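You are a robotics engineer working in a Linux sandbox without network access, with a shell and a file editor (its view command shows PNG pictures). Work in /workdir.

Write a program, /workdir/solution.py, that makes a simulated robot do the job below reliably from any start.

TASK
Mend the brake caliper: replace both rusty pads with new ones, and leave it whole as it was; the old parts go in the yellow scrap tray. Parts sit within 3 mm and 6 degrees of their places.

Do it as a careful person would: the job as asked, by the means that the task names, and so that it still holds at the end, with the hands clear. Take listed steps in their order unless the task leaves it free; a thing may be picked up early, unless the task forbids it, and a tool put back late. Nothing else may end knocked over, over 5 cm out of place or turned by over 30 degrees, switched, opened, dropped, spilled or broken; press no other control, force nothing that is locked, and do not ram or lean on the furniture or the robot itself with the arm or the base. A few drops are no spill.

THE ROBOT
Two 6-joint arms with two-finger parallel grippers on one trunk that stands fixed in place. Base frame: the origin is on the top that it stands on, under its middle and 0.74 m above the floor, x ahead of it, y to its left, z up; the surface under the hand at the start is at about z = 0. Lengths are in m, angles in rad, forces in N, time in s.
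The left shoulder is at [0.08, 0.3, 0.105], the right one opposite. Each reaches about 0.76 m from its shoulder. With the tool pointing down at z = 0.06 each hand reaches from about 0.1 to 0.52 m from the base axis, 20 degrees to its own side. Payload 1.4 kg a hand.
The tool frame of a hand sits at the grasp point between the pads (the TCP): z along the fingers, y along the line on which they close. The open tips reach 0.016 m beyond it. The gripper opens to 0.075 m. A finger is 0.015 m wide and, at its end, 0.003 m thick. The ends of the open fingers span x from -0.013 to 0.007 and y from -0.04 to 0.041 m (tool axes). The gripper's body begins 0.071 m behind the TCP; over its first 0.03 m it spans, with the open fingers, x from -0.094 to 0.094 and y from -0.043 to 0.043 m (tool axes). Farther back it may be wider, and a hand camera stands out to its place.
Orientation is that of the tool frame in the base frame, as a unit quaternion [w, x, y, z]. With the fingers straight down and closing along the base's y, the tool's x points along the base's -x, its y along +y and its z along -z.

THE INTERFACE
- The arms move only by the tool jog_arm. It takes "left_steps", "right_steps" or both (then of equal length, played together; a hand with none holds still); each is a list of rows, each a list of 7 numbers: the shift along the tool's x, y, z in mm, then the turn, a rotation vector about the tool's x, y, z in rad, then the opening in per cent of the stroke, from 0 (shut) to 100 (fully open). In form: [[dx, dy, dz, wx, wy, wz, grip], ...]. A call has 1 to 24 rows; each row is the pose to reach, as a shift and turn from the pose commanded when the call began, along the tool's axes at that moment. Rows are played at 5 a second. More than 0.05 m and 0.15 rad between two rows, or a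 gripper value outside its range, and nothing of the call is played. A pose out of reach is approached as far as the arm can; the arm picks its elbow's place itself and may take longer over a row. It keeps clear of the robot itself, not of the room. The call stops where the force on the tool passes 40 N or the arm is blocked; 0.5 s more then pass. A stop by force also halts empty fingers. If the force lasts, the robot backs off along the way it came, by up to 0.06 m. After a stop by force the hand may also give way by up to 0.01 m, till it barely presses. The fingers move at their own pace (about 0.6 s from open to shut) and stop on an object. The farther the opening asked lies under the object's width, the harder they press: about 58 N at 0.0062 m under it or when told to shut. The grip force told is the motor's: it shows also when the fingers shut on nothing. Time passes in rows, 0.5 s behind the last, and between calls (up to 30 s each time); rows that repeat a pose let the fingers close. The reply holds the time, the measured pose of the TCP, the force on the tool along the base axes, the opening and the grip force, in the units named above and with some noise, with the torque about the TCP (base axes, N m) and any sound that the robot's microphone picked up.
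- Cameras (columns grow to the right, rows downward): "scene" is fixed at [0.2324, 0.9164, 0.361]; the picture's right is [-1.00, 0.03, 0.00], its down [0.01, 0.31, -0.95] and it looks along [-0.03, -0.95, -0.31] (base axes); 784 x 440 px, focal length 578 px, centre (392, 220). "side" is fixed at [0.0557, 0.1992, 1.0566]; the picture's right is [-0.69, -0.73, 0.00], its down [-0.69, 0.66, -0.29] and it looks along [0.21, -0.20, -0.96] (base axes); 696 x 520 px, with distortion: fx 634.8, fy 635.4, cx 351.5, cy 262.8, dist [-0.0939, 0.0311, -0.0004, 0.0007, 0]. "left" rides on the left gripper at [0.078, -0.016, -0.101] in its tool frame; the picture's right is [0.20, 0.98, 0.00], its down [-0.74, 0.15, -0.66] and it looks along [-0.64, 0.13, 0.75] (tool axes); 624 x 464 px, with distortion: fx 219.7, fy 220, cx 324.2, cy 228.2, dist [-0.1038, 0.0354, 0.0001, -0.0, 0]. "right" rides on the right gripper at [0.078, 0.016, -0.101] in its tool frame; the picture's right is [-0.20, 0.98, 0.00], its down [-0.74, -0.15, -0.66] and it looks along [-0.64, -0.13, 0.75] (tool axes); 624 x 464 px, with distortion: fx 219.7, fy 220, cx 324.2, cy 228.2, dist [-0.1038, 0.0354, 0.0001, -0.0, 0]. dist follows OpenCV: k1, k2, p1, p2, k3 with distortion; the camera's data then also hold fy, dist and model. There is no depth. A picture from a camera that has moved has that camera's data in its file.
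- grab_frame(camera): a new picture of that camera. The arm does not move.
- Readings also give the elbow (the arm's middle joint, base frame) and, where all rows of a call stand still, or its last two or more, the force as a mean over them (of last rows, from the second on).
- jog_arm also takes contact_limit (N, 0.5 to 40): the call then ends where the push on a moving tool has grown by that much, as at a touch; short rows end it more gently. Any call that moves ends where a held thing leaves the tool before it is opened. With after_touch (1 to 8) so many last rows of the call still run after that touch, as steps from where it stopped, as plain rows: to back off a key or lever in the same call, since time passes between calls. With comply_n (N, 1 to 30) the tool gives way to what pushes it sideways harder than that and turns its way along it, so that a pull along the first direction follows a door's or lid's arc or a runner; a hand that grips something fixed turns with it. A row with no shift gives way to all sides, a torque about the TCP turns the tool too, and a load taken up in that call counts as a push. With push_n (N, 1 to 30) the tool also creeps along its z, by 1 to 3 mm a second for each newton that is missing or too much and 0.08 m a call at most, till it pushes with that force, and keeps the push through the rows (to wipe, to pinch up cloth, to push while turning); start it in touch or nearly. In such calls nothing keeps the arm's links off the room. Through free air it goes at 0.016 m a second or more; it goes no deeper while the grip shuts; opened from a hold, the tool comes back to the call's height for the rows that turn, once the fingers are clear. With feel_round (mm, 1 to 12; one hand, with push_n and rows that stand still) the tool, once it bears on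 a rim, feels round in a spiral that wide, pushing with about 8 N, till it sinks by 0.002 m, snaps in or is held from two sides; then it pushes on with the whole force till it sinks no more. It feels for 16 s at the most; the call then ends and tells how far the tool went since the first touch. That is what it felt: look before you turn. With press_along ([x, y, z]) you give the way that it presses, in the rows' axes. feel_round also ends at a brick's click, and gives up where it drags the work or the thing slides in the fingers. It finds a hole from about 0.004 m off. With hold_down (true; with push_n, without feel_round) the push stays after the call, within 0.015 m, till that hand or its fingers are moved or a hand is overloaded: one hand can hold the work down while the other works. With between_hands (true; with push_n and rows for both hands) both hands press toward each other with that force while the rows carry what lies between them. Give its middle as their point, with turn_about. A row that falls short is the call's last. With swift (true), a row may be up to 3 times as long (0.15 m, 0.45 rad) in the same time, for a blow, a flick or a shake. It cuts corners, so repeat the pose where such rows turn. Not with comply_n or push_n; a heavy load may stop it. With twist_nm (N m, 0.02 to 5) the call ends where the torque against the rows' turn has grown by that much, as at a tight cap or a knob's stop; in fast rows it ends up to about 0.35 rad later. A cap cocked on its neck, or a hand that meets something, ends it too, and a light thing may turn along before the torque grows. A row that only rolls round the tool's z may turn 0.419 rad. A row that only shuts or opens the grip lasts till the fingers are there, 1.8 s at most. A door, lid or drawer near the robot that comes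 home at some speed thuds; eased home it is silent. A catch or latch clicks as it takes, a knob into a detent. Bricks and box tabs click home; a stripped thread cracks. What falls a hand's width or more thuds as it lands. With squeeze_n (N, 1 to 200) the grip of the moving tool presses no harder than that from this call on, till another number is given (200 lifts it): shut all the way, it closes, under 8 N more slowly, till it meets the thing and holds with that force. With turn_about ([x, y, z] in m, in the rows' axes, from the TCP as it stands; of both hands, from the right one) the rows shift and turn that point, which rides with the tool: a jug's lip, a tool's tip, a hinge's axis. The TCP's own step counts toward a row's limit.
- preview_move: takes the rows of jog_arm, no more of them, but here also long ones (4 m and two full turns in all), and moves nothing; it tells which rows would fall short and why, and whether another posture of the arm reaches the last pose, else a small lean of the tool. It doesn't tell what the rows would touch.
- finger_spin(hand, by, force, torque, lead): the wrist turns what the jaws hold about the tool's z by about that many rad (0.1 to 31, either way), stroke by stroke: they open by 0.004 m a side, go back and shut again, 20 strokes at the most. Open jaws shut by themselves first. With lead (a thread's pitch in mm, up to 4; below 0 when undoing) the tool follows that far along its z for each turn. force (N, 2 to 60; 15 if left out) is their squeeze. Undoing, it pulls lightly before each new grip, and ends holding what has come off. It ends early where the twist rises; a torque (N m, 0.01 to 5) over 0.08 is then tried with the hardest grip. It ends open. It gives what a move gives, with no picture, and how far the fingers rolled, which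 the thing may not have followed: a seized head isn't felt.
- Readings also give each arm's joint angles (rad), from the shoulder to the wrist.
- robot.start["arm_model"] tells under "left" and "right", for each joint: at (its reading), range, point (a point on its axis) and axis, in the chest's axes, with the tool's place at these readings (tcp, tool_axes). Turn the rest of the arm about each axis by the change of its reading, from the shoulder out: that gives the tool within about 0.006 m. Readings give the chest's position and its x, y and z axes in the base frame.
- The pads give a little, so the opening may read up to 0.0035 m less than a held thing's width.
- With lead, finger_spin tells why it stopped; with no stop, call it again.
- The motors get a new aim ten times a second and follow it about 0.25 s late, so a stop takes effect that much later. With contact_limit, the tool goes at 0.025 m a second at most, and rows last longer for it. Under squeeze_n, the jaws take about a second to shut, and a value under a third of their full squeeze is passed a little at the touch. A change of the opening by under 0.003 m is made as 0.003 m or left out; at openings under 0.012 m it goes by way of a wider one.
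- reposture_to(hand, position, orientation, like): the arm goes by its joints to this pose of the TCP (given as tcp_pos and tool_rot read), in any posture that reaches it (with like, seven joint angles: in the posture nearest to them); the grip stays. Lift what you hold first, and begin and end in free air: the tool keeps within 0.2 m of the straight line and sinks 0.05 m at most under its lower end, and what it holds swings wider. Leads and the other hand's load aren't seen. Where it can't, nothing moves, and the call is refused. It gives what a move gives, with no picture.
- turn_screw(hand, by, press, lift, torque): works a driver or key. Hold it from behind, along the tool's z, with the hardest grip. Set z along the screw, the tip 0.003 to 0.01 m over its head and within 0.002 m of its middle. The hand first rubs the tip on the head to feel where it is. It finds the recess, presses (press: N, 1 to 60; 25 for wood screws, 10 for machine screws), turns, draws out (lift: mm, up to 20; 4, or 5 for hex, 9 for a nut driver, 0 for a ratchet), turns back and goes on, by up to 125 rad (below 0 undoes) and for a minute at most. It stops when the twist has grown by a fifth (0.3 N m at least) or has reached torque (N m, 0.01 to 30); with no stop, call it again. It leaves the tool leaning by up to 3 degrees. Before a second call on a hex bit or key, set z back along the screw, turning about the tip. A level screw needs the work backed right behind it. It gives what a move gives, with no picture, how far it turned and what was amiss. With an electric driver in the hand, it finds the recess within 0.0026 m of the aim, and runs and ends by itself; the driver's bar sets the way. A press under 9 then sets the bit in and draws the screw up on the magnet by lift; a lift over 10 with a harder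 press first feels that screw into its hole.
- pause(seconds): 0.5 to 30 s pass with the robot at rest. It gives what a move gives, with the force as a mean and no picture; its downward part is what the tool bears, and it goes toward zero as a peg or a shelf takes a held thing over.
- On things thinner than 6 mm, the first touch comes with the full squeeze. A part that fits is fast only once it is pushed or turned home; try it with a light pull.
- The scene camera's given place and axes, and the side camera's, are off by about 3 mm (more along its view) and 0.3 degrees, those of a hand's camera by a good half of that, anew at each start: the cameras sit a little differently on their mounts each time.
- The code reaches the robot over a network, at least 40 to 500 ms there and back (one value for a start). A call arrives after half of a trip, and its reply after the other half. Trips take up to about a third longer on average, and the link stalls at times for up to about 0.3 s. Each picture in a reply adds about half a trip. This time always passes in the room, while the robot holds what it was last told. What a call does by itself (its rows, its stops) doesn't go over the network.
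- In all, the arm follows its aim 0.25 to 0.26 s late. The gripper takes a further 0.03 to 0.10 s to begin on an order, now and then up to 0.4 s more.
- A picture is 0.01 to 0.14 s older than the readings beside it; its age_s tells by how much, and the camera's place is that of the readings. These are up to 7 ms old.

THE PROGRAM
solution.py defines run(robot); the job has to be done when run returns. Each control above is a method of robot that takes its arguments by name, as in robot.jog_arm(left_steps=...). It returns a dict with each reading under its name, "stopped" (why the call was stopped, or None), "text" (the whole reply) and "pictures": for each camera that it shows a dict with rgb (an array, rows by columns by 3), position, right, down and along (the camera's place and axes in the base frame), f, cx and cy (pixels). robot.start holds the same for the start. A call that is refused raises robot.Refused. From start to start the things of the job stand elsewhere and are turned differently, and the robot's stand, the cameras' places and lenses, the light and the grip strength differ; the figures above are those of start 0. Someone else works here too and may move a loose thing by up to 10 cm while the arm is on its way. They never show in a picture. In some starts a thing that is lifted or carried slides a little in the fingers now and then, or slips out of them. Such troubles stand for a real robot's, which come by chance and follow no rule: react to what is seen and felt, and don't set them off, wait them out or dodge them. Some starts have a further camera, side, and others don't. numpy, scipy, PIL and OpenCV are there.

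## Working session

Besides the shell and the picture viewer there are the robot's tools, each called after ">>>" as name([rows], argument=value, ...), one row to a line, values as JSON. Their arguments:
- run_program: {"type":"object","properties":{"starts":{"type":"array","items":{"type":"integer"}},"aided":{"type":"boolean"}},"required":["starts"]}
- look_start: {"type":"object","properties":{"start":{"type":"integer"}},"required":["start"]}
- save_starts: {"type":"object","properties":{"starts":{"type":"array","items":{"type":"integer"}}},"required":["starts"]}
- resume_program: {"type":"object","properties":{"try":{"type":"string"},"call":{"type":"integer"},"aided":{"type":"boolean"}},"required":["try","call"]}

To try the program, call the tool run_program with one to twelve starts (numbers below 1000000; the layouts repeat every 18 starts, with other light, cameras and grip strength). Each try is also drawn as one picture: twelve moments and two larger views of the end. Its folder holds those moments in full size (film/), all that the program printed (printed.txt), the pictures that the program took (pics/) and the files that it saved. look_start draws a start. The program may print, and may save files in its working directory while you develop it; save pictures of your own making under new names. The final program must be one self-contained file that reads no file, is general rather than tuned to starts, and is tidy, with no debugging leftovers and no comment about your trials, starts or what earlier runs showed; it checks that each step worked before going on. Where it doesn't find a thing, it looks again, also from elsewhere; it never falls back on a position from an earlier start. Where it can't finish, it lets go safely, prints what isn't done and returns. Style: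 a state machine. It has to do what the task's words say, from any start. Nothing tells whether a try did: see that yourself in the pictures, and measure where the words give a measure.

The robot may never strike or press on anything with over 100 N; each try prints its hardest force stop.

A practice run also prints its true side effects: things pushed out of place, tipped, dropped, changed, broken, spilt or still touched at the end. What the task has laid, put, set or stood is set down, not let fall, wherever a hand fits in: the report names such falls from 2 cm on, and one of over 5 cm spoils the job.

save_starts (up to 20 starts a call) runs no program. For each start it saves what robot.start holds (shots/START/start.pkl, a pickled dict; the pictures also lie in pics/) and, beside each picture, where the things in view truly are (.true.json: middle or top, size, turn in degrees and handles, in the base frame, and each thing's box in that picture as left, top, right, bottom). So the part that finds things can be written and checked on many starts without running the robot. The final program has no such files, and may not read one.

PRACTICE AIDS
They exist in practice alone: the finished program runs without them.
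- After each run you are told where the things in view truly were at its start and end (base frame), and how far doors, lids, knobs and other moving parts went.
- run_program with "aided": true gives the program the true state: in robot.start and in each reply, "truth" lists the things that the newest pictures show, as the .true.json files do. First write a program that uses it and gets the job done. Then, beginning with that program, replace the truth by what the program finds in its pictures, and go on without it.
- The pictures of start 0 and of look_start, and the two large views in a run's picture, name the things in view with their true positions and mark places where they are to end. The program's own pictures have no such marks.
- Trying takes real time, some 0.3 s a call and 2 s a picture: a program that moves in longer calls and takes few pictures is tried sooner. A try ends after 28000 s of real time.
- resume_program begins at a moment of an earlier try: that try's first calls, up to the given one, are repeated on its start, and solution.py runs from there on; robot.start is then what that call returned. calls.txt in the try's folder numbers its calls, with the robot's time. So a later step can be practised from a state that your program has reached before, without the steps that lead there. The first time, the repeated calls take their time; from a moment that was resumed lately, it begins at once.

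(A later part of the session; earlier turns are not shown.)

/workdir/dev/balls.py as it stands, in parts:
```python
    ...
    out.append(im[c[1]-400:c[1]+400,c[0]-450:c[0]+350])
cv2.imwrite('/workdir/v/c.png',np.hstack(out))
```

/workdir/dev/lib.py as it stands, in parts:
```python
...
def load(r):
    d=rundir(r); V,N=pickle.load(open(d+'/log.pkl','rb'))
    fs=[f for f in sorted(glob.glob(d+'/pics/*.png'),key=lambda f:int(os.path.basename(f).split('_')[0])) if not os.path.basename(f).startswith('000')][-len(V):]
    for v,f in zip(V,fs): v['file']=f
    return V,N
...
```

```bash
cd /workdir && wc src/*; sed -n 1,330p src/f_job*
```

```text
  103   428  3248 src/a_geometry.py
  176  1322  9809 src/b_shapes.py
  264  1890 15018 src/c_vision.py
  280  1664 14509 src/d_arm.py
  318  2325 18736 src/e_world.py
  625  3812 32648 src/f_job.py
   38   331  2655 src/z_debug.py
 1804 11772 96623 total
# --------------------------------------------------------------------------- the job

TILT = 30                         # of the left hand at the caliper
TOUCH = (-2, 0, 10)               # where the fingers take a thing, in the tool frame
STARTED = 17                      # how far a pin is drawn till the fingers fit between its head and the lug
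LOOSE = 55                        # how far a pin is drawn till it slides freely
PARKED = 70.5                     # how far a pin is drawn to clear the pads and still hang in its lug
BACKS = 8                         # by how much the fingers' backs stand wider apart than their pads
HARDEST = 24                      # newtons on a pin
FOOTPRINT = 42                    # radius of the bare table that a part is set down on
FAIR = 6                          # the ease that is good enough
PATIENCE = 36                     # grasps and troubles before the job is given up

Grip = namedtuple('Grip', 'arm pose opening width squeeze')


def head_grip(arm, tilt):
    """The fingers on the sides of a pin's head."""
    return Grip(arm, tool_at((1.2 + .15 * tilt, 0, 0), 0, tilt, (-1.5, 0, 8)), 30, 13.5, 200)


def pry_grip(arm, tilt):
    """The shut fingers beside the shaft of a seated pin, where its head meets the lug."""
    return Grip(arm, tool_at((17.7, 0, 0), -90, tilt, (7.3, 0, 9)), 0, 0, 200)


def bar_grip(arm, heading, tilt):
    """The fingers on the ends of the spring's bar, as deep as the table allows."""
    return Grip(arm, tool_at((0, 0, 12.5), heading, tilt, (-1, 0, 7.5)), 64, 50, 20)


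def plate_grip(arm, heading, tilt=TILT):
    """The fingers on both faces of a pad's back plate, under its notch."""
    return Grip(arm, tool_at((2.5, 0, 58), heading, tilt, TOUCH), 24, 5, 200)


def side_grip(arm, heading, tilt):
    """The fingers on both sides of a pad: on the plate if they come from its back, else on the lining."""
    from_back = (heading == 0) == (tilt > 0)
    return Grip(arm, tool_at((3 if from_back else 14, 0, 32), heading, tilt, TOUCH), STROKE, 64, 200)


def end_grip(arm, from_back, heading):
    """The fingers square to a pad, on the top and the foot of its plate or of its lining."""
    face = at(3, 0, 31.5, pitch=-90) if from_back else at(14, 0, 21, pitch=90)
    return Grip(arm, face @ tool_at((0, 0, 0), heading, 0, TOUCH), STROKE, 63 if from_back else 42, 200)


def takes(grip, frames):
    """Whether a grip is meant for a part in these poses: the wide ones are for lying pads, the others for the rest."""
    return (grip.opening == STROKE) == ((frames[..., 2, 2] < .7) & (abs(frames[..., 2, 0]) > .7))


def pin_in_lug(side, drawn):
    """The pose of a pin that is drawn so far, drooping once it is out of the far lug, and the point it hangs by."""
    lug = at(x=27 + max(drawn, 0))
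    return PIN_SEATS[side] @ at(x=-drawn) @ lug @ at(pitch=-3 * (drawn > 50)) @ inverse(lug), lug


class Job:
    """The state machine. Each state does one step, checks it, and returns the next state."""

    def __init__(self, robot):
        belief = Belief()
        self.left, self.right = self.arms = [Arm(robot, side, belief) for side in ('left', 'right')]
        self.bench = Bench(belief)
        add = self.bench.add
        self.caliper = caliper = add('caliper', CALIPER, RED)
        self.tray, self.holder = add('tray', TRAY, YELLOW), add('holder', HOLDER, DARK)
        self.spring = add('spring', SPRING, STEEL, 'seated', IN_SLOT, caliper, SPRING_SEAT)
        self.pins = {side: add('pin', PIN, YELLOW, 'seated', IN_LUG, caliper, PIN_SEATS[side]) for side in SIGNS}
        self.old_pads = {side: add('old pad', OLD_PAD, RUST, 'seated', IN_SLOT, caliper, PAD_SEATS[side])
                         for side in SIGNS}
        self.new_pads = {side: add('new pad', NEW_PAD, BLUE, 'holder', IN_SLOT, self.holder, HOLDER_SEATS[side])
                         for side in SIGNS}
        self.part = self.side = self.goal = None    # the part at hand, its side of the caliper, where it is to go
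        self.grip = self.spots = None               # how it is held, and where it may be set down on its way
        self.tried = []                             # the grips tried since the last one that held
        self.patience, self.setbacks = PATIENCE, 0  # what is left of it, and the troubles since the last grasp

    # ---- looking

    def make_way(self, arm):
        """Take the other arm out of this one's way."""
        other = self.right if arm is self.left else self.left
        if distance(other.pose, other.away) > 50:
            other.travel(other.away)

    def headroom(self, arm):
        return CARRY if arm.load and self.part is not self.spring else CRUISE

    def go(self, arm, goal):
        self.make_way(arm)
        arm.travel(goal, self.headroom(arm))

    def reaches(self, arm, goal):
        self.make_way(arm)
        return arm.reaches(goal, self.headroom(arm))

    def seats(self, thing):
        """The places made for a thing, to which it may have gone back."""
        if thing.body is PIN:
            return [('ajar', IN_LUG, self.caliper, *pin_in_lug(self.side, drawn)) for drawn in range(0, 81, 8)]
        if thing.body is SPRING:
            askew = [at(0, s * y, 12 + roll / 7, roll=s * roll) @ at(z=-12)
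                     for s in SIGNS for y in (4, 8) for roll in (1, 10, 18)]
            return [('ajar', ON_PADS, self.caliper, SPRING_SEAT @ lie, at(z=12)) for lie in [np.eye(4)] + askew]
        if thing is not self.part:
            return []
        seats = [('seated', IN_SLOT, self.caliper, PAD_SEATS[self.side])]
        return seats + [('holder', IN_SLOT, self.holder, HOLDER_SEATS[self.side])] * (thing.body is NEW_PAD)

    def look_at(self, place, size, turn=0, arm=None):
        """Look at a place from an arm's side, or turned from it, and take bearings from the big things in sight."""
        arm = arm or (self.left if place[1] > -40 or self.left.load else self.right)
        heading = np.degrees(np.arctan2(*(place - arm.pivots[0, :2])[::-1])) + turn
        lowest = CARRY if arm.load else 0
        tools = [at(*place, yaw=heading) @ tool_at((10 - 3 * tilt - size / 4, 0, max(z, lowest)), 0, tilt)
                 for tilt, z in ((20, 190), (8, CRUISE), (35, 190))]
        tool = max(tools, key=lambda tool: min(arm.margin(tool), FAIR))
        if self.reaches(arm, tool):
            self.go(arm, tool)
        view = arm.look()
        self.bench.take_bearings(arm, view, (self.caliper, self.tray, self.holder))
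        return arm, view

    def find(self, thing, near):
        """Look for a thing from three sides and then all over the table, with a closer look at what may be it."""
        near = np.array(near, float)
        others = sorted(np.mgrid[190:331:140, -340:461:160].reshape(2, -1).T, key=lambda p: np.hypot(*(near - p)))
        turns = np.roll((0, -45, 45), len(self.tried))
        for place, turn in [(near, turn) for turn in turns] + [(place, 0) for place in others]:
            for _ in range(2):
                arm, view = self.look_at(place, thing.body.radius, turn)
                guesses = self.bench.discover(arm, view, thing, near)
                if self.bench.identify(arm, view, thing, self.seats(thing) + guesses):
                    return
                likely = apply(guesses[0].local, thing.body.middle)[:2] if guesses else place
                if np.hypot(*(likely - place)) < 20:
                    break
                place = likely
        thing.is_now('lost', ON_TABLE, None, at(*near))
        self.patience -= 3
        raise Trouble(f'the {thing.name} is not to be found')

    def locate(self, thing, near):
        """Find a big thing, and get a full view of it."""
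        self.find(thing, near)
        if np.hypot(*(thing.pose[:2, 3] - near)) > 60:
            self.look_at(thing.pose[:2, 3], thing.body.radius)

    def see(self, arm, thing, good=.4):
        """Look at a thing afresh, and at what it rests in; what is not there any more counts as lost."""
        view, base = arm.look(), thing.parent or thing
        if base is not self.caliper:
            self.bench.take_bearings(arm, view, [self.caliper])
        if not self.bench.track(arm, view, base):
            missing = base
        elif thing is not base and not self.bench.sight(arm, view, thing, good):
            missing = thing
        else:
            return
        if missing is not self.caliper:
            missing.lose()
        raise Trouble(f'the {missing.name} is not where it was')

    def see_held(self, target=None):
        """Look at how the part sits in the fingers, and at where it is to go."""
        arm = self.grip.arm
        view = arm.look()
        if not self.bench.follow(arm, view, self.part):
            raise Trouble(f'the {self.part.name} is not in the fingers as it was')
        log('    in hand', show(offset(inverse(self.part.pivot) @ self.grip.pose @ self.part.local @ self.part.pivot, np.eye(4))), round(arm.width, 1))  #D
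        if target and not self.bench.track(arm, view, target):
            if target is not self.caliper:
                target.lose()
            raise Trouble(f'the {target.name} is not where it was')
        return view

    # ---- planning

    def misses(self, grip):
        return sum(other.arm is grip.arm and np.allclose(other.pose, grip.pose) for other in self.tried)

    def first_to_reach(self, grips, frames):
        """The first of the grips that can easily hold the part at all of these poses, or else the last."""
        return next((grip for grip in grips[:-1] if grip.arm.margin(np.array(frames) @ grip.pose).min() > FAIR
                     and self.misses(grip) < 2 and self.reaches(grip.arm, frames[-1] @ grip.pose)), grips[-1])

    def grips(self):
        """The grips with which the part at hand can be put in its place, the usual one first, and all its grips."""
        if self.part.body is PIN:
            stroke = [self.caliper.pose @ PIN_SEATS[self.side] @ end for end in (at(), at(x=-PARKED - 12, pitch=-6))]
            return [self.first_to_reach([head_grip(self.left, tilt) for tilt in (30, 22, 15, 8)], stroke)], []
        if self.part.body is SPRING:
            way_in = [self.caliper.pose @ SPRING_SEAT @ at(z=z) for z in (60, 0)]
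            return ([self.first_to_reach([bar_grip(self.left, -90, tilt) for tilt in (15, 22, 30)], way_in)],
                    [bar_grip(*how) for how in itertools.product(self.arms, (-90, 90), (10, 25))])
        every = [plate_grip(*how) for how in itertools.product(self.arms, (-90, 90), range(0, 41, 10))]
        every += [side_grip(*how) for how in itertools.product(self.arms, (0, 180), (-80, -55, -45, 45, 60, 100))]
        every += [end_grip(*how) for how in itertools.product(self.arms, (True, False), (-90, 90))]
        final = [plate_grip(self.left, 90 * self.side)]
        return final + [grip for grip in every if grip.arm is self.left and self.part.body is OLD_PAD], every

    def plan_stopover(self, now, final, every):
        """The best of the grips now for putting the part where a final grip can take it, and the spots for that.

        Where no grip leads there easily, those spots count too, for less, from which further grips do.
        """
        part, ease = self.part, self.bench.ease
        spots, room = self.bench.free_spots(part, FOOTPRINT, self.caliper.pose[0, 3] + 40)

        def narrowed(grip, worth):
            return np.minimum(worth, ease(part, grip, spots, worth > 0))

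        worth = narrowed(final[0], room * takes(final[0], spots))
        for stopovers in range(3):
            if stopovers:
                onward = [np.minimum(room, .7 * narrowed(other, worth).max()) * takes(other, spots) for other in every]
                worth = np.max([worth] + [narrowed(*pair) for pair in zip(every, onward)], axis=0)
            plans = [(grip, first, narrowed(grip, worth)) for grip, first in now]
            grip, first, best = max(plans, key=lambda plan: min(plan[1], plan[2].max()) + .01 * plan[2].max())
            if min(first, best.max()) > min(FAIR, .9 * max(first for _, first in now)):
                break
        score = (12 * np.log(best.clip(.1, 2.5 * FAIR)) + 4 * (best > FAIR + 1) + .1 * room.clip(max=40)
                 - .02 * np.linalg.norm(spots[:, :3, 3] - part.pose[:3, 3], axis=1))
        log('stopover', grip.arm.side, first, best.max(), stopovers, best[score.argmax()], room[score.argmax()])  #D
        return grip, [spots[k] for k in np.argsort(-score) if best[k] > max(min(best.max(), FAIR) / 2, 0)]

    # ---- handling

    def grasp(self, grip):
        """Come down on the part, looking on the way, and shut the fingers on it."""
        arm, part = grip.arm, self.part
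        heights = (30, 0) if part.parent is self.caliper else (85, 30, 0)
        for loose in (part, part.parent):
            if loose not in (None, self.caliper):
                loose.doubt()
        arm.opening = grip.opening
        self.tried.append(grip)
        self.go(arm, raised(part.pose @ grip.pose, heights[0]))
        for height in heights:
            if height < heights[0]:
                arm.glide(raised(part.pose @ grip.pose, height + 22), raised(part.pose @ grip.pose, height))
            self.see(arm, part, .3)
            arm.settle(raised(part.pose @ grip.pose, height), .7 + height / 15)
        if distance(arm.pose, part.pose @ grip.pose) > 4:
            raise Trouble(f'the hand does not get down to the {part.name}')
        arm.set_opening(0, squeeze_n=grip.squeeze)
        log('grasp', part.name, arm.width, show(offset(arm.pose, part.pose @ grip.pose)))  #D
        if abs(arm.width - grip.width) > 3 + .06 * grip.width:
            self.let_go(arm, grip.opening)
            raise Trouble(f'the fingers missed the {part.name}')
        plumb = at(*TOUCH, pitch=np.degrees(np.arctan2(-arm.pose[2, 0], -arm.pose[2, 2])))
        part.is_now('held', IN_FINGERS, arm, inverse(grip.pose), grip.pose @ plumb)
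        self.grip, self.tried, arm.load = grip, [], arm.width
        self.patience, self.setbacks = self.patience - 1, 0

    def lower(self, goal, beyond, step=9):
        """Lower the part to the goal and beyond, till it bears; returns how far above the goal it stays."""
        arm, part = self.grip.arm, self.part
        height = reached = part.pose[2, 3] - goal[2, 3]
        while height > -beyond and reached - height < 3.5:
            height = max(height - np.clip(height - 3, 2.5, step), -beyond)
            arm.glide(at(z=height) @ goal @ inverse(part.local))
            *aside, reached = part.pose[:3, 3] - goal[:3, 3]
            arm.trim[:2] -= .5 * np.clip(aside, -2, 2)
            log('  lower', round(height), show(offset(part.pose, goal)), arm.reply[arm.side + '_force'])  #D
        return reached

    @staticmethod
    def let_go(arm, opening):
        """Take the pressure off, open the fingers and go up."""
        arm.load = None
        arm.glide(arm.pose)
        arm.set_opening(opening)
        arm.glide(raised(arm.pose, 35))

    def tool_for(self, frame):
        """The tool pose that brings the held part to a pose in the caliper's frame."""
        return self.caliper.pose @ frame @ inverse(self.part.local)

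    def bring_in(self, way_in):
        """Carry the part over the caliper, and look at both at each pose of the way in."""
        arm, first = self.left, self.tool_for(way_in[0])
        if distance(arm.pose, first) > 40:
            self.go(arm, first)
        for frame in way_in:
            if distance(arm.pose, self.tool_for(frame)) > 3:
                arm.glide(self.tool_for(frame))
            self.see_held(self.caliper)
            arm.settle(self.tool_for(frame))

    def drawn(self):
        """How far the pin at hand is out of its seat."""
        return -(inverse(self.caliper.pose @ PIN_SEATS[self.side]) @ self.part.pose)[0, 3]

    def pin_tool(self, drawn):
        return self.tool_for(PIN_SEATS[self.side] @ at(x=-drawn))

    def slide_pin(self, target, hardest):
        """Slide the held pin along its holes, pressing as hard as that takes; returns whether it clicked home."""
        arm, force, clicked = self.grip.arm, 0., False
        sign = np.sign(target - self.drawn())
        direction = -sign * self.caliper.pose[:3, 0]
        for _ in range(60):
            goal = self.drawn() + sign * min(5, sign * (target - self.drawn()))
            arm.glide(self.pin_tool(goal), force=force * direction)
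            lag = sign * (goal - self.drawn())
            log(f'  slide {goal:.0f} F{force:.1f}', show(offset(arm.pose, self.pin_tool(goal))), arm.reply[arm.side + '_force'], arm.heard, true_pin(self, self.side))  #D
            if sign * (target - self.drawn()) < 1 or (force >= hardest and lag > 1) or clicked:
                break
            clicked = bool(arm.heard) and goal < 4
            force = np.clip(force + lag / arm.give(direction), 0, hardest)
        arm.glide(self.pin_tool(self.drawn() - .3 * sign * force))
        return clicked

    def release_pin(self):
        self.part.is_now('ajar', IN_LUG, self.caliper, *pin_in_lug(self.side, self.drawn()))
        self.let_go(self.grip.arm, self.grip.opening)

    # ---- states

    def survey(self):
        """Find the cameras' places on the hands, then the caliper, the tray and the holder."""
        for arm in self.arms:
            for heading in (0, 40, -40):
                arm.travel(tool_at((280, 300 * arm.sign, 150), heading, 8))
                if arm.calibrate(arm.look()):
                    break
```

```bash
cd /workdir && sed -n '331,700p' src/f_job*; cat src/z_debug*
```

```text
        self.locate(self.caliper, (290, 100))
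        self.locate(self.tray, (260, 300))
        self.look_at(self.caliper.pose[:2, 3], CALIPER.radius, arm=self.right)
        self.locate(self.holder, (250, -170))
        return self.choose

    def steps(self):
        """The steps that count now, in their order: the parts, where they are to go, and the state that puts them."""
        refit = any(pad.place != 'seated' for pad in self.new_pads.values())
        spring = {0: self.spring}
        return ([(self.pins, 'parked', self.draw_pin)] * (refit or self.spring.place != 'seated')
                + [(spring, 'table', self.set_down)] * refit
                + [(self.old_pads, 'tray', self.lay_in_tray), (self.new_pads, 'seated', self.seat_pad),
                   (spring, 'seated', self.seat_spring), (self.pins, 'seated', self.press_pin)])

    def choose(self):
        """Go on with the first step that is still to do; but repeated trouble in one hold ends that hold."""
        if self.part and self.part.place == 'held' and (self.setbacks >= 2 or self.patience <= 0):
            return self.unload if self.setbacks < 4 else self.put_down_here
        if self.patience <= 0:
            return self.withdraw
        if not self.caliper.known:
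            return self.survey
        for parts, self.goal, put in self.steps():
            for self.side, self.part in parts.items():
                if self.part.place == 'held':
                    return put if self.spots is None else self.set_down
                if self.part.place != self.goal:
                    started = self.goal == 'parked' and STARTED < self.drawn() < LOOSE
                    return self.look_for if not self.part.known else self.pry_pin if started else self.take
        return self.withdraw

    def look_for(self):
        """Find the part at hand, or what it stands in. The spring is taken to be as little turned as can be."""
        thing = self.part if self.part.place == 'lost' else self.part.parent
        before = thing.pose
        self.find(thing, before[:2, 3] if thing.left_at is None else thing.left_at)
        if thing is self.spring and thing.parent is None and before[:2, 0] @ thing.pose[:2, 0] < 0:
            thing.local = thing.local @ at(yaw=180)
        if thing.body is OLD_PAD and self.bench.lies_in(thing, self.tray):
            thing.is_now('tray', LYING, self.tray, inverse(self.tray.pose) @ thing.pose)
        log('found', thing.name, thing.place, show(offset(thing.pose, np.eye(4))), true_things(self, TRUE_NAMES[thing.name]))  #D
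        return self.choose

    def take(self):
        """Pick the part up: as it is needed if that can be done, else for a stopover on the table."""
        part, (final, every) = self.part, self.grips()
        in_caliper = part.parent is self.caliper
        rated = [(grip, self.bench.ease(part, grip, part.pose[None], takes(grip, part.pose))[0]
                  / max(self.misses(grip), 1) ** 2) for grip in final + every]
        rated = [(final[0], EASY)] if in_caliper else [entry for entry in rated if entry[1] > 0]
        while rated:
            direct = [entry for entry in rated if entry[1] >= FAIR and any(entry[0] is grip for grip in final)]
            if direct and self.goal != 'table':
                grip, self.spots = max(direct, key=lambda entry: entry[1])[0], None
            else:
                grip, self.spots = self.plan_stopover(rated, final, every)
            if in_caliper or self.reaches(grip.arm, part.pose @ grip.pose):
                break
            rated = [entry for entry in rated if entry[0] is not grip]
        else:
            part.lose()
            raise Trouble(f'there is no way to take the {part.name}')
        self.grasp(grip)
        if part.body is not PIN:
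            height = 76 if in_caliper and part is not self.spring else 28
            grip.arm.glide(*(at(z=height * k / 3) @ grip.arm.pose for k in (1, 2, 3)))
            self.see_held()
        return self.choose

    def draw_pin(self):
        """Draw a tight pin far enough to pry it on, and a loose one to where it is parked."""
        if self.drawn() < LOOSE - 5:
            self.slide_pin(min(STARTED + 15 + self.drawn() / 2, LOOSE - 15), HARDEST)
        else:
            self.slide_pin(PARKED, 4)
        self.release_pin()
        return self.check_parked

    def pry_pin(self):
        """Spread the fingers between lug and head; pulled by the soft arm, the pin would leap out as it comes loose."""
        def middle(gap):
            return self.caliper.pose @ PIN_SEATS[self.side] @ at(x=-gap / 2)

        def tool(gap, aside):
            return middle(gap) @ grip.pose @ at(x=-aside)

        arm = self.left
        grip = self.first_to_reach([pry_grip(arm, tilt) for tilt in (10, 20, 30)], [middle(0), middle(PARKED)])
        arm.opening = grip.opening
        self.tried.append(grip)
        self.go(arm, raised(tool(self.drawn(), 2.5), 30))
        for height in (30, 0):
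            arm.glide(raised(tool(self.drawn(), 2.5), height))
            self.see(arm, self.part, .3)
            arm.settle(raised(tool(self.drawn(), 2.5), height), .7 + height / 15)
        self.patience -= 1
        for gap in np.linspace(self.drawn(), PARKED, 10):
            arm.opening = gap - BACKS
            arm.glide(tool(gap, -1.5))
            log(f'  pry {gap:.0f} w{arm.width:.1f}', show(offset(arm.pose, tool(gap, 0))), arm.reply['left_force'], arm.reply['left_grip_force'], arm.heard, true_pin(self, self.side))  #D
            self.part.is_now('ajar', IN_LUG, self.caliper, *pin_in_lug(self.side, arm.width + BACKS))
        arm.glide(tool(PARKED, 2))
        self.let_go(arm, arm.width - 15)
        return self.check_parked

    def check_parked(self):
        """The pin is parked once it is seen to clear the pads and to hang safely in its lug."""
        self.see(self.left, self.part)
        log('drawn', self.drawn(), true_pin(self, self.side))  #D
        if -3 < self.drawn() - PARKED < 5:
            self.part.place = 'parked'
        return self.choose

    def press_pin(self):
        """Press the pin home; where it jams on the way, draw it back and line it up anew."""
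        for _ in range(3):
            self.grip.arm.settle(self.pin_tool(self.drawn()))
            clicked = self.slide_pin(-15, HARDEST)
            if clicked or self.drawn() < 3:
                break
            self.slide_pin(min(self.drawn() + 12, PARKED), HARDEST)
            self.see_held(self.caliper)
        self.release_pin()
        self.see(self.left, self.part)
        log('released', self.drawn(), true_pin(self, self.side))  #D
        if abs(self.drawn()) > (5 if clicked else 3.5):
            raise Trouble('the pin is not home')
        self.part.place = 'seated'
        return self.choose

    def set_down(self):
        """Put the part on the first of its spots that shows bare table."""
        arm, part = self.grip.arm, self.part
        while self.spots:
            spot = self.spots.pop(0)
            under = at(*apply(spot, part.body.middle)[:2], yaw=yaw_of(spot))
            log('spot', under[:2, 3], yaw_of(spot), spot[2, 2])  #D
            if not self.reaches(arm, spot @ inverse(part.local)):
                self.spots = [other for other in self.spots if distance(spot, other) + 2 * angle(spot, other) > 50]
                continue
            self.go(arm, at(z=45) @ spot @ inverse(part.local))
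            view = arm.look()
            self.bench.follow(arm, view, part)
            if self.bench.is_bare(arm, view, under[:3, 3], FOOTPRINT):
                arm.settle(at(z=40) @ spot @ inverse(part.local), 1)
                self.lower(spot, 14, 12)
                slack = ON_TABLE if part is self.spring else STANDING if spot[2, 2] > .9 else LYING
                part.is_now('table', slack, None, spot, inverse(spot) @ under)
                self.let_go(arm, self.grip.opening + 2)
                self.see(arm, part)
                return self.choose
            self.spots = [other for other in self.spots if distance(spot, other) > FOOTPRINT]
        raise Trouble(f'there is no room for the {part.name}')

    def lay_in_tray(self):
        """Put the pad's foot on the tray's floor, leaning far over, so that it lies down as the fingers leave."""
        arm, pad, tray = self.left, self.part, self.tray
        if tray.known:
            self.go(arm, tool_at((*tray.pose[:2, 3] + (10, -20), 185), -60, 15))
            tray.doubt()
            self.see_held(tray)
        else:
            self.find(tray, tray.pose[:2, 3])
        other = self.old_pads[-self.side]
        taken = (inverse(tray.pose) @ other.pose @ at(*pad.body.middle))[1, 3] if other.place == 'tray' else -self.side
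        options = []
        for x, y, yaw, way, lean in itertools.product((-20, 0, 20), (30, 45), range(0, 360, 15), SIGNS, (45, 60, 90)):
            foot = at(x, -np.sign(taken) * y, 4, yaw=yaw) @ at(x=-25 * way)
            options.append([foot @ at(pitch=way * degrees) @ at(x=-15 * (way > 0)) for degrees in (lean, 90)])
        options = np.array(options)
        held, frames = self.grip._replace(pose=inverse(pad.local)), tray.pose @ options[:, 0]
        ease = np.minimum(self.bench.ease(pad, held, frames),
                          self.bench.gaps(pad, held, frames @ held.pose @ at(z=-35)))
        score = ease.clip(max=2 * FAIR) - 6 * options[:, 0, 2, 2] + .1 * abs(options[:, 0, 1, 3])
        for leaning, flat in options[[k for k in np.argsort(-score) if ease[k] > 0]]:
            if self.reaches(arm, tray.pose @ leaning @ inverse(pad.local)):
                break
        else:
            raise Trouble('the hand cannot get into the tray')
        log('tray', ease.max(), leaning[2, 2])  #D
        self.go(arm, at(z=45) @ tray.pose @ leaning @ inverse(pad.local))
        self.see_held(tray)
        arm.glide(at(z=20) @ tray.pose @ leaning @ inverse(pad.local))
        arm.settle(at(z=20) @ tray.pose @ leaning @ inverse(pad.local), 1)
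        self.lower(tray.pose @ leaning, 14)
        pad.is_now('released', LYING, tray, flat @ at(z=-8), at(*pad.body.middle, pitch=90))
        arm.load = None
        arm.set_opening(self.grip.opening + 6)
        arm.glide(arm.pose @ at(z=-35), at(z=40) @ arm.pose @ at(z=-35))
        view = arm.look()
        self.bench.track(arm, view, tray)
        log('laid', true_things(self, 'rusty pad'))  #D
        if self.bench.track(arm, view, pad) and self.bench.lies_in(pad, tray):
            pad.place = 'tray'
        else:
            pad.lose()
        return self.choose

    def seat_pad(self):
        """Bring the pad's foot into the pocket clear of the wall, then along the wall past the disc and down."""
        arm, pad, seat = self.left, self.part, PAD_SEATS[self.side]
        self.bring_in([seat @ at(x=4, z=z) for z in (76, 58, 53)])
        for x, y in ((4, 0), (5, 2.3), (5, -2.3), (4, 4.5), (4, -4.5)):
            arm.settle(self.tool_for(seat @ at(x, y, 53)))
            if self.lower(self.caliper.pose @ seat @ at(x, y, 42), 0, 3) < 2.5:
                arm.glide(self.tool_for(seat @ at(-2.5, y, 42.5)))
                if all(self.lower(self.caliper.pose @ seat @ at(out, y, z), 6 * (z == 0), step) < 3
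                       for out, z, step in ((-1.5, 35, 3), (0, 0, 9))):
                    break
            arm.glide(self.tool_for(seat @ at(1, y, 48)), self.tool_for(seat @ at(x, y, 53)))
            log('CAUGHT', x, y)  #D
        else:
            arm.glide(self.tool_for(seat @ at(x=2, z=76)))
            pad.doubt()
            raise Trouble('the new pad does not go in')
        pad.is_now('released', IN_SLOT, self.caliper, seat)
        self.let_go(arm, 20)
        self.see(arm, pad)
        pad.place = 'seated'
        log('fitted', show(offset(pad.local, seat)), true_things(self, 'new blue pad'))  #D
        return self.choose

    def seat_spring(self):
        arm, spring = self.left, self.spring
        self.bring_in([SPRING_SEAT @ at(z=z) for z in (28, 10)])
        self.lower(self.caliper.pose @ SPRING_SEAT, 6)
        spring.is_now('ajar', ON_PADS, self.caliper, SPRING_SEAT, at(z=12))
        self.let_go(arm, 62)
        self.see(arm, spring)
        self.go(arm, self.caliper.pose @ tool_at((-20, 0, 140), 0, 15))
        self.see(arm, spring)
        error = offset(spring.local, SPRING_SEAT)
        log('spring', show(error), true_things(self, 'pad spring'))  #D
        if np.linalg.norm(error[:3]) > 2.3 or np.degrees(np.linalg.norm(error[3:])) > 4.5:
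            raise Trouble('the spring does not lie in the notches')
        spring.place = 'seated'
        return self.choose

    def after(self, trouble):
        """The state that follows a trouble. Past the end of the patience, a few tries are left for letting go."""
        print(f'Trouble: {trouble}.')
        self.patience, self.setbacks = self.patience - 1, self.setbacks + 1
        return self.regroup if self.patience > -10 else self.report

    def regroup(self):
        """After a trouble: what has left the fingers unseen counts as lost, and the empty hands go up."""
        for arm in self.arms:
            if self.part and (self.part.place == 'released' or self.part.parent is arm and not arm.load):
                self.part.lose()
            if not arm.load and arm.pose[2, 3] < CRUISE:
                arm.glide(raised(arm.pose, 20))
        return self.choose

    def unload(self):
        """Let go safely: leave a pin in its lug, and put anything else on the table."""
        part = self.part
        if part.body is PIN:
            self.release_pin()
            return self.choose
        held = self.grip._replace(pose=inverse(part.local))
        self.spots = self.plan_stopover([(held, EASY)], *self.grips())[1]
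        self.spots = self.spots or self.plan_stopover([(held, EASY)], [held], [])[1]
        return self.set_down

    def put_down_here(self):
        """Where no spot will do, lower the part onto whatever is under it."""
        part = self.part
        self.lower(at(z=-apply(part.pose, part.body.corners)[:, 2].min()) @ part.pose, 14, 12)
        part.lose()
        self.let_go(self.grip.arm, self.grip.opening)
        return self.choose

    def withdraw(self):
        for arm in self.arms:
            self.make_way(arm)
        return self.report

    def report(self):
        undone = [part.name for parts, goal, _ in self.steps()[-4:] for part in parts.values() if part.place != goal]
        print('Not done, as these are not in their places: ' + ', '.join(undone) + '.' if undone else
              'Both pads are replaced, and the caliper is whole again.')


def run(robot):
    job = Job(robot)
    state = job.survey
    while state:
        log('==', state.__name__, job.part and job.part.name, job.side, LAST['r'].get('clock')) if state != job.choose else save(False)  #D
        try:
            state = state()
        except (Trouble, robot.Refused, ValueError) as trouble:
            log('TROUBLE', trouble, true_things(job, TRUE_NAMES[job.part.name]) if job.part else '')  #D
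            state = job.after(trouble)
    save()  #D


import pickle, time
np.set_printoptions(precision=2, suppress=True, linewidth=200)
OUT = open('out.txt', 'w'); NOTES = []; VIEWS = []; T0 = time.process_time()
def log(*a): print(*[round(float(x), 2) if isinstance(x, (float, np.floating)) else x for x in a], file=OUT, flush=True)
def show(e): return '[' + ' '.join(f'{x:.1f}' for x in np.r_[e[:3], np.degrees(e[3:])]) + ']'
_look = Arm.look
def look(self):
    v = _look(self); v.number = len(VIEWS); VIEWS.append(dict(side=self.side, camera=self.camera, width=self.width, mount=self.mount, tint=self.tint.copy())); return v
Arm.look = look
BODIES = dict(CALIPER=CALIPER, HOLDER=HOLDER, TRAY=TRAY, OLD_PAD=OLD_PAD, NEW_PAD=NEW_PAD, PIN=PIN, SPRING=SPRING, F0=FINGERS[-1], F1=FINGERS[1], PALM=PALM)
def bname(b): return next((k for k, v in BODIES.items() if v is b), None)
def note(bench, arm, view, thing, expected, result, others, good):
    e = offset(arm.camera @ result.pose, arm.camera @ expected)
    t = template(view, thing.body, result.pose, others, False)
    like = view.likeness(*t) if t else -1
    log(f'  #{view.number} n{len(NOTES)} {thing.name} q{result.quality:.2f} n{result.count} l{like:.2f}', show(e), '' if result.quality >= good else 'BAD')
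    NOTES.append(dict(view=view.number, name=thing.name, place=thing.place, body=bname(thing.body), pose=result.pose, expected=expected, q=result.quality, others=[(bname(b), T) for b, T in others], camera=arm.camera, d=arm.offsets.copy()))
LAST = {}
_read = Arm.read
def read(self, reply):
    _read(self, reply); LAST['r'] = reply
    if ' (row ' in reply.get('text', ''): log('TEXT', next(l for l in reply['text'].split('\n') if ' (row ' in l)[:260])
    if 'truth' in reply and 'c' not in LAST:
        c = [t for t in things_of(reply) if t['name'] == 'pad spring']
        if c: LAST['c'] = np.array([*c[0]['centre'][:2], 0]) * 1000
Arm.read = read
def things_of(r):
    t = r.get('truth', []); return t['things'] if isinstance(t, dict) else t
def true_things(job, name):
    return [((np.array(t['centre']) * 1000 - LAST.get('c', 0)).round().astype(int).tolist(), t['yaw'], t['tilt']) for t in things_of(LAST['r']) if t['name'] == name]
def true_pin(job, side):
    return [(-c[0] - 8, c[1] - 24 * side, c[2], y + 90, t - 90) for c, y, t in true_things(job, 'pad pin') if abs(c[1] - 24 * side) < 24]
TRUE_NAMES = {'pin': 'pad pin', 'spring': 'pad spring', 'old pad': 'rusty pad', 'new pad': 'new blue pad', 'tray': 'yellow scrap tray', 'holder': 'pad holder', 'caliper': 'x'}
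def save(end=True):
    if end: log('cpu', time.process_time() - T0, 'clock', LAST['r'].get('clock'))
    pickle.dump((VIEWS, NOTES), open('log.pkl', 'wb'))
```

```bash
cd /workdir && ls runs/038_start210 runs/038_start210/film; ls runs/038_start210/pics | wc -l; sed -n 1,140p runs/038_start210/calls.txt | cut -c1-230
```

```text
runs/038_start210:
calls.txt
film
film.png
pics
printed.txt
solution.py

runs/038_start210/film:
00_0s.png
01_22s.png
02_34s.png
03_53s.png
04_69s.png
05_85s.png
06_99s.png
07_117s.png
08_139s.png
09_165s.png
10_186s.png
11_216s.png
100
1 2.4 s jog_arm
2 2.5 s grab_frame
3 5.0 s jog_arm
4 5.1 s grab_frame
5 8.3 s jog_arm
6 8.3 s preview_move
7 10.9 s jog_arm
8 11.0 s grab_frame
9 12.8 s preview_move
10 15.4 s jog_arm
11 15.4 s grab_frame
12 21.6 s jog_arm
13 21.6 s preview_move
14 26.4 s jog_arm
15 26.5 s grab_frame
16 27.8 s preview_move
17 30.4 s jog_arm
18 30.4 s grab_frame
19 34.3 s preview_move
20 36.1 s jog_arm
21 36.1 s grab_frame
22 42.1 s jog_arm
23 42.2 s preview_move
24 47.2 s jog_arm
25 47.9 s jog_arm
26 48.0 s grab_frame
27 49.3 s jog_arm
28 50.5 s jog_arm
29 50.5 s grab_frame
30 52.8 s jog_arm
31 53.6 s jog_arm
32 55.0 s jog_arm
33 55.7 s jog_arm
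34 56.5 s jog_arm
35 57.2 s jog_arm
36 58.0 s jog_arm
37 58.8 s jog_arm
38 59.5 s jog_arm
39 60.3 s jog_arm
40 61.0 s jog_arm
41 61.8 s jog_arm
42 62.5 s jog_arm
43 63.3 s jog_arm
44 64.1 s jog_arm
45 64.8 s jog_arm
46 66.2 s jog_arm
47 66.9 s jog_arm
48 68.1 s jog_arm
49 69.2 s jog_arm
50 69.3 s grab_frame
51 69.9 s preview_move
52 74.5 s jog_arm
53 75.3 s jog_arm
54 75.3 s grab_frame
55 77.0 s jog_arm
56 77.0 s grab_frame
57 78.3 s jog_arm
58 79.5 s jog_arm
59 80.3 s jog_arm
60 81.6 s jog_arm
61 82.8 s jog_arm
62 84.1 s jog_arm
63 85.4 s jog_arm
64 86.1 s jog_arm
65 86.9 s jog_arm
66 88.1 s jog_arm
67 88.9 s jog_arm
68 89.7 s jog_arm
69 90.4 s jog_arm
70 91.8 s jog_arm
71 93.0 s jog_arm
72 93.0 s grab_frame
73 94.5 s jog_arm
74 94.5 s preview_move
75 98.5 s jog_arm
76 98.6 s grab_frame
77 100.6 s preview_move
78 100.6 s preview_move
79 101.8 s jog_arm
80 101.8 s grab_frame
81 103.7 s preview_move
82 103.8 s preview_move
83 104.9 s jog_arm
84 105.0 s grab_frame
85 107.0 s preview_move
86 107.0 s preview_move
87 108.2 s jog_arm
88 108.2 s grab_frame
89 110.5 s preview_move
90 110.6 s preview_move
91 111.8 s jog_arm
92 111.8 s grab_frame
93 113.7 s preview_move
94 113.7 s preview_move
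95 114.9 s jog_arm
96 115.0 s grab_frame
97 117.4 s preview_move
98 117.4 s preview_move
99 118.6 s jog_arm
100 118.6 s grab_frame
101 120.8 s preview_move
102 120.9 s preview_move
103 122.1 s jog_arm
104 122.1 s grab_frame
105 124.4 s preview_move
106 124.5 s preview_move
107 125.6 s jog_arm
108 125.7 s grab_frame
109 127.9 s preview_move
110 127.9 s preview_move
111 129.1 s jog_arm
112 129.1 s grab_frame
113 131.4 s preview_move
114 131.5 s preview_move
115 132.6 s jog_arm
116 132.7 s grab_frame
117 135.0 s preview_move
118 135.0 s preview_move
119 136.2 s jog_arm
120 136.2 s grab_frame
121 138.6 s preview_move
122 138.7 s preview_move
123 139.9 s jog_arm
124 139.9 s grab_frame
125 142.2 s preview_move
126 142.2 s preview_move
127 143.4 s jog_arm
128 143.4 s grab_frame
129 145.5 s preview_move
130 145.6 s preview_move
131 146.7 s jog_arm
132 146.8 s grab_frame
133 148.8 s preview_move
134 148.9 s preview_move
135 150.0 s jog_arm
136 150.1 s grab_frame
137 152.1 s preview_move
138 152.2 s preview_move
139 153.3 s jog_arm
140 153.4 s grab_frame
```

View /workdir/runs/038_start210/film.png

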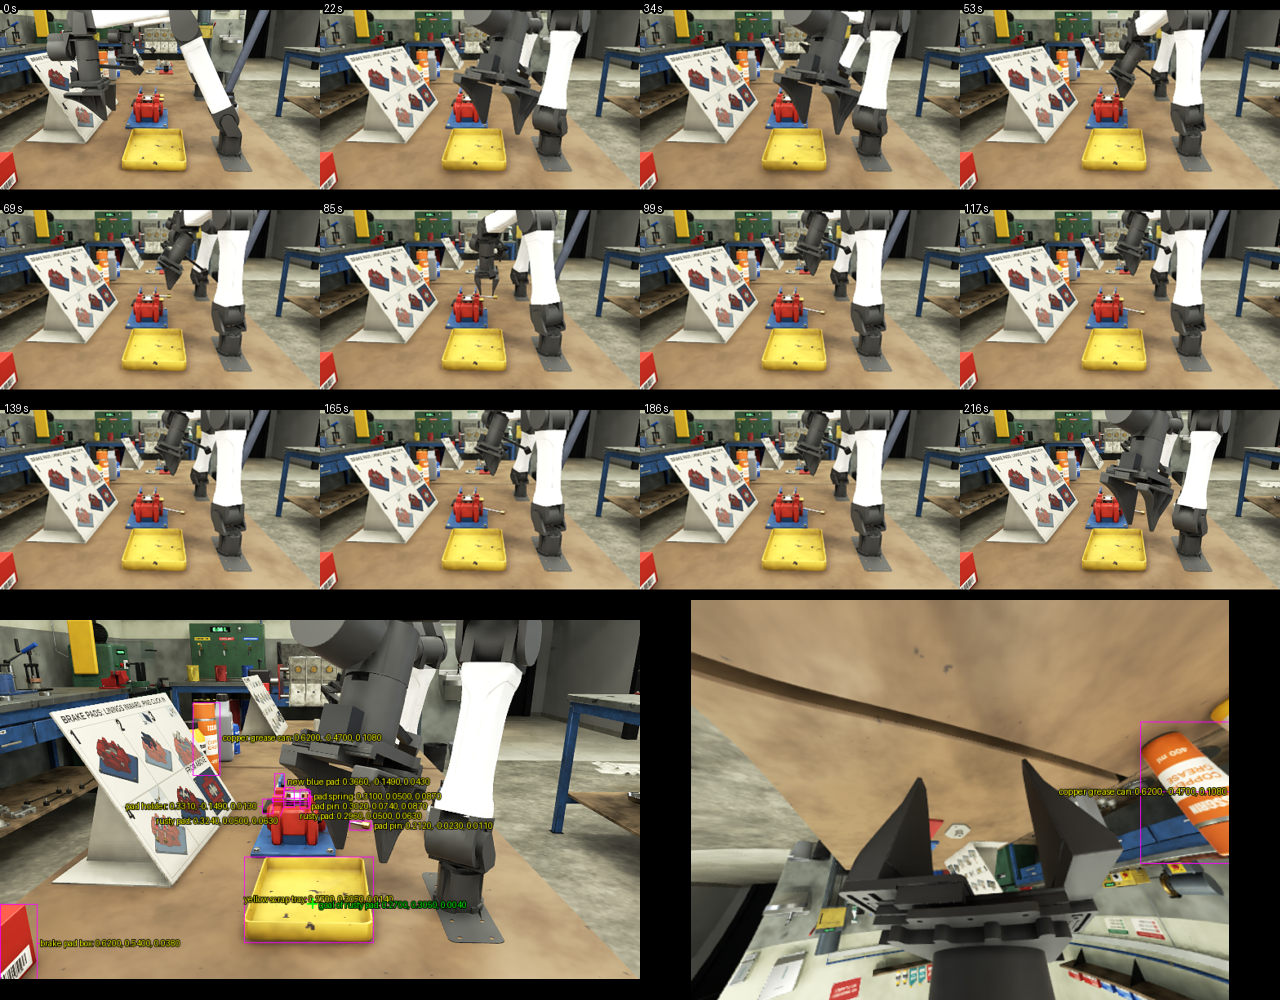

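```bash
cd /workdir && ls runs/038_start210/pics | head -30; for s in 206 209 210 211 201; do echo $s; grep grab_frame runs/038_start$s/calls.txt | head -24 | tr '\n' ';'; echo; done; cat s.sh o.sh mk.sh
```

```text
000_left.json
000_left.png
000_right.json
000_right.png
000_scene.json
000_scene.png
000_side.json
000_side.png
002_left.json
002_left.png
005_right.json
005_right.png
010_left.json
010_left.png
013_left.json
013_left.png
018_right.json
018_right.png
022_right.json
022_right.png
026_right.json
026_right.png
033_left.json
033_left.png
036_left.json
036_left.png
061_left.json
061_left.png
066_left.json
066_left.png
206
2 1.8 s grab_frame;4 4.6 s grab_frame;8 10.8 s grab_frame;11 15.3 s grab_frame;14 19.6 s grab_frame;19 28.6 s grab_frame;22 32.8 s grab_frame;25 38.9 s grab_frame;31 51.5 s grab_frame;34 54.3 s grab_frame;57 76.9 s grab_frame;61 83.3 s grab_frame;63 85.2 s grab_frame;78 102.6 s grab_frame;81 107.8 s grab_frame;83 109.7 s grab_frame;104 131.1 s grab_frame;108 137.4 s grab_frame;110 139.4 s grab_frame;125 155.4 s grab_frame;129 161.3 s grab_frame;132 168.1 s grab_frame;136 176.6 s grab_frame;139 183.2 s grab_frame;
209
2 2.7 s grab_frame;4 5.8 s grab_frame;8 12.4 s grab_frame;11 17.3 s grab_frame;15 28.1 s grab_frame;18 32.9 s grab_frame;23 47.3 s grab_frame;26 51.7 s grab_frame;48 74.7 s grab_frame;52 81.2 s grab_frame;54 83.4 s grab_frame;72 103.8 s grab_frame;75 109.0 s grab_frame;77 111.3 s grab_frame;96 132.1 s grab_frame;100 138.7 s grab_frame;102 140.9 s grab_frame;119 161.4 s grab_frame;123 168.1 s grab_frame;126 173.9 s grab_frame;129 177.1 s grab_frame;142 190.9 s grab_frame;145 193.5 s grab_frame;147 195.8 s grab_frame;
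210
2 2.5 s grab_frame;4 5.1 s grab_frame;8 11.0 s grab_frame;11 15.4 s grab_frame;15 26.5 s grab_frame;18 30.4 s grab_frame;21 36.1 s grab_frame;26 48.0 s grab_frame;29 50.5 s grab_frame;50 69.3 s grab_frame;54 75.3 s grab_frame;56 77.0 s grab_frame;72 93.0 s grab_frame;76 98.6 s grab_frame;80 101.8 s grab_frame;84 105.0 s grab_frame;88 108.2 s grab_frame;92 111.8 s grab_frame;96 115.0 s grab_frame;100 118.6 s grab_frame;104 122.1 s grab_frame;108 125.7 s grab_frame;112 129.1 s grab_frame;116 132.7 s grab_frame;
211
2 2.5 s grab_frame;4 5.2 s grab_frame;8 11.1 s grab_frame;11 14.6 s grab_frame;14 17.8 s grab_frame;17 21.9 s grab_frame;21 31.0 s grab_frame;24 36.0 s grab_frame;27 41.9 s grab_frame;31 52.0 s grab_frame;35 56.4 s grab_frame;57 75.7 s grab_frame;61 81.7 s grab_frame;63 83.5 s grab_frame;79 100.6 s grab_frame;82 105.7 s grab_frame;85 109.8 s grab_frame;88 115.8 s grab_frame;91 120.4 s grab_frame;94 126.3 s grab_frame;97 131.8 s grab_frame;100 138.0 s grab_frame;103 143.1 s grab_frame;106 148.7 s grab_frame;
201
2 2.6 s grab_frame;4 5.4 s grab_frame;8 11.6 s grab_frame;12 22.7 s grab_frame;16 31.2 s grab_frame;19 35.5 s grab_frame;23 45.0 s grab_frame;26 48.0 s grab_frame;29 56.2 s grab_frame;34 66.1 s grab_frame;38 69.9 s grab_frame;60 91.4 s grab_frame;64 98.6 s grab_frame;66 100.5 s grab_frame;83 118.7 s grab_frame;86 123.7 s grab_frame;88 125.6 s grab_frame;108 145.9 s grab_frame;112 152.1 s grab_frame;114 154.0 s grab_frame;132 172.5 s grab_frame;135 175.2 s grab_frame;137 177.1 s grab_frame;140 181.2 s grab_frame;
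for d in /workdir/runs/$1*; do echo "=== $d"; grep -E "$2^#####|^found|TROUBLE|TEXT|CAUGHT|RESYNC|^SLID|^cpu|^fitted|^spring" $d/out.txt | uniq | cut -c1-170 | head -${3:-40}; done
cat $(ls -d /workdir/runs/$1* | tail -1)/out.txt
cd /workdir
if [ "$1" = final ]; then cat src/[a-y]_*.py | grep -v '#D$' > solution.py; else cat src/[a-z]_*.py > solution.py; fi
python -m pyflakes solution.py 2>/dev/null; python -c "import ast;ast.parse(open('/workdir/solution.py').read())"
```

```bash
cd /workdir && cat > mont.py <<'EOF'
import sys,glob,cv2,numpy as np
# usage: mont.py COLS SCALE run:idx run:idx ...  (idx = index among hand pictures)
cols=int(sys.argv[1]); sc=float(sys.argv[2]); ims=[]
for a in sys.argv[3:]:
    run,idx=a.split(':')
    d=sorted(glob.glob(f'/workdir/runs/{run}*'))[-1]
    fs=sorted([f for f in glob.glob(d+'/pics/*.png') if not f.split('/')[-1].startswith('000')],key=lambda f:int(f.split('/')[-1].split('_')[0]))
    for k in idx.split(','):
        im=cv2.imread(fs[int(k)]); im=im[20:380,90:560]
        im=cv2.resize(im,None,fx=sc,fy=sc,interpolation=cv2.INTER_CUBIC)
        cv2.putText(im,f'{run[-3:]} #{k}',(5,18),0,.6,(255,255,255),2); ims.append(im)
while len(ims)%cols: ims.append(ims[0]*0)
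cv2.imwrite('/workdir/v/c.png',np.vstack([np.hstack(ims[i:i+cols]) for i in range(0,len(ims),cols)]))
EOF
python mont.py 4 0.95 038_start210:9,10,11,12 038_start211:11,12,13,14 038_start206:16,17,18,19 038_start209:14,15,16,17
```

```text
(no output)
```

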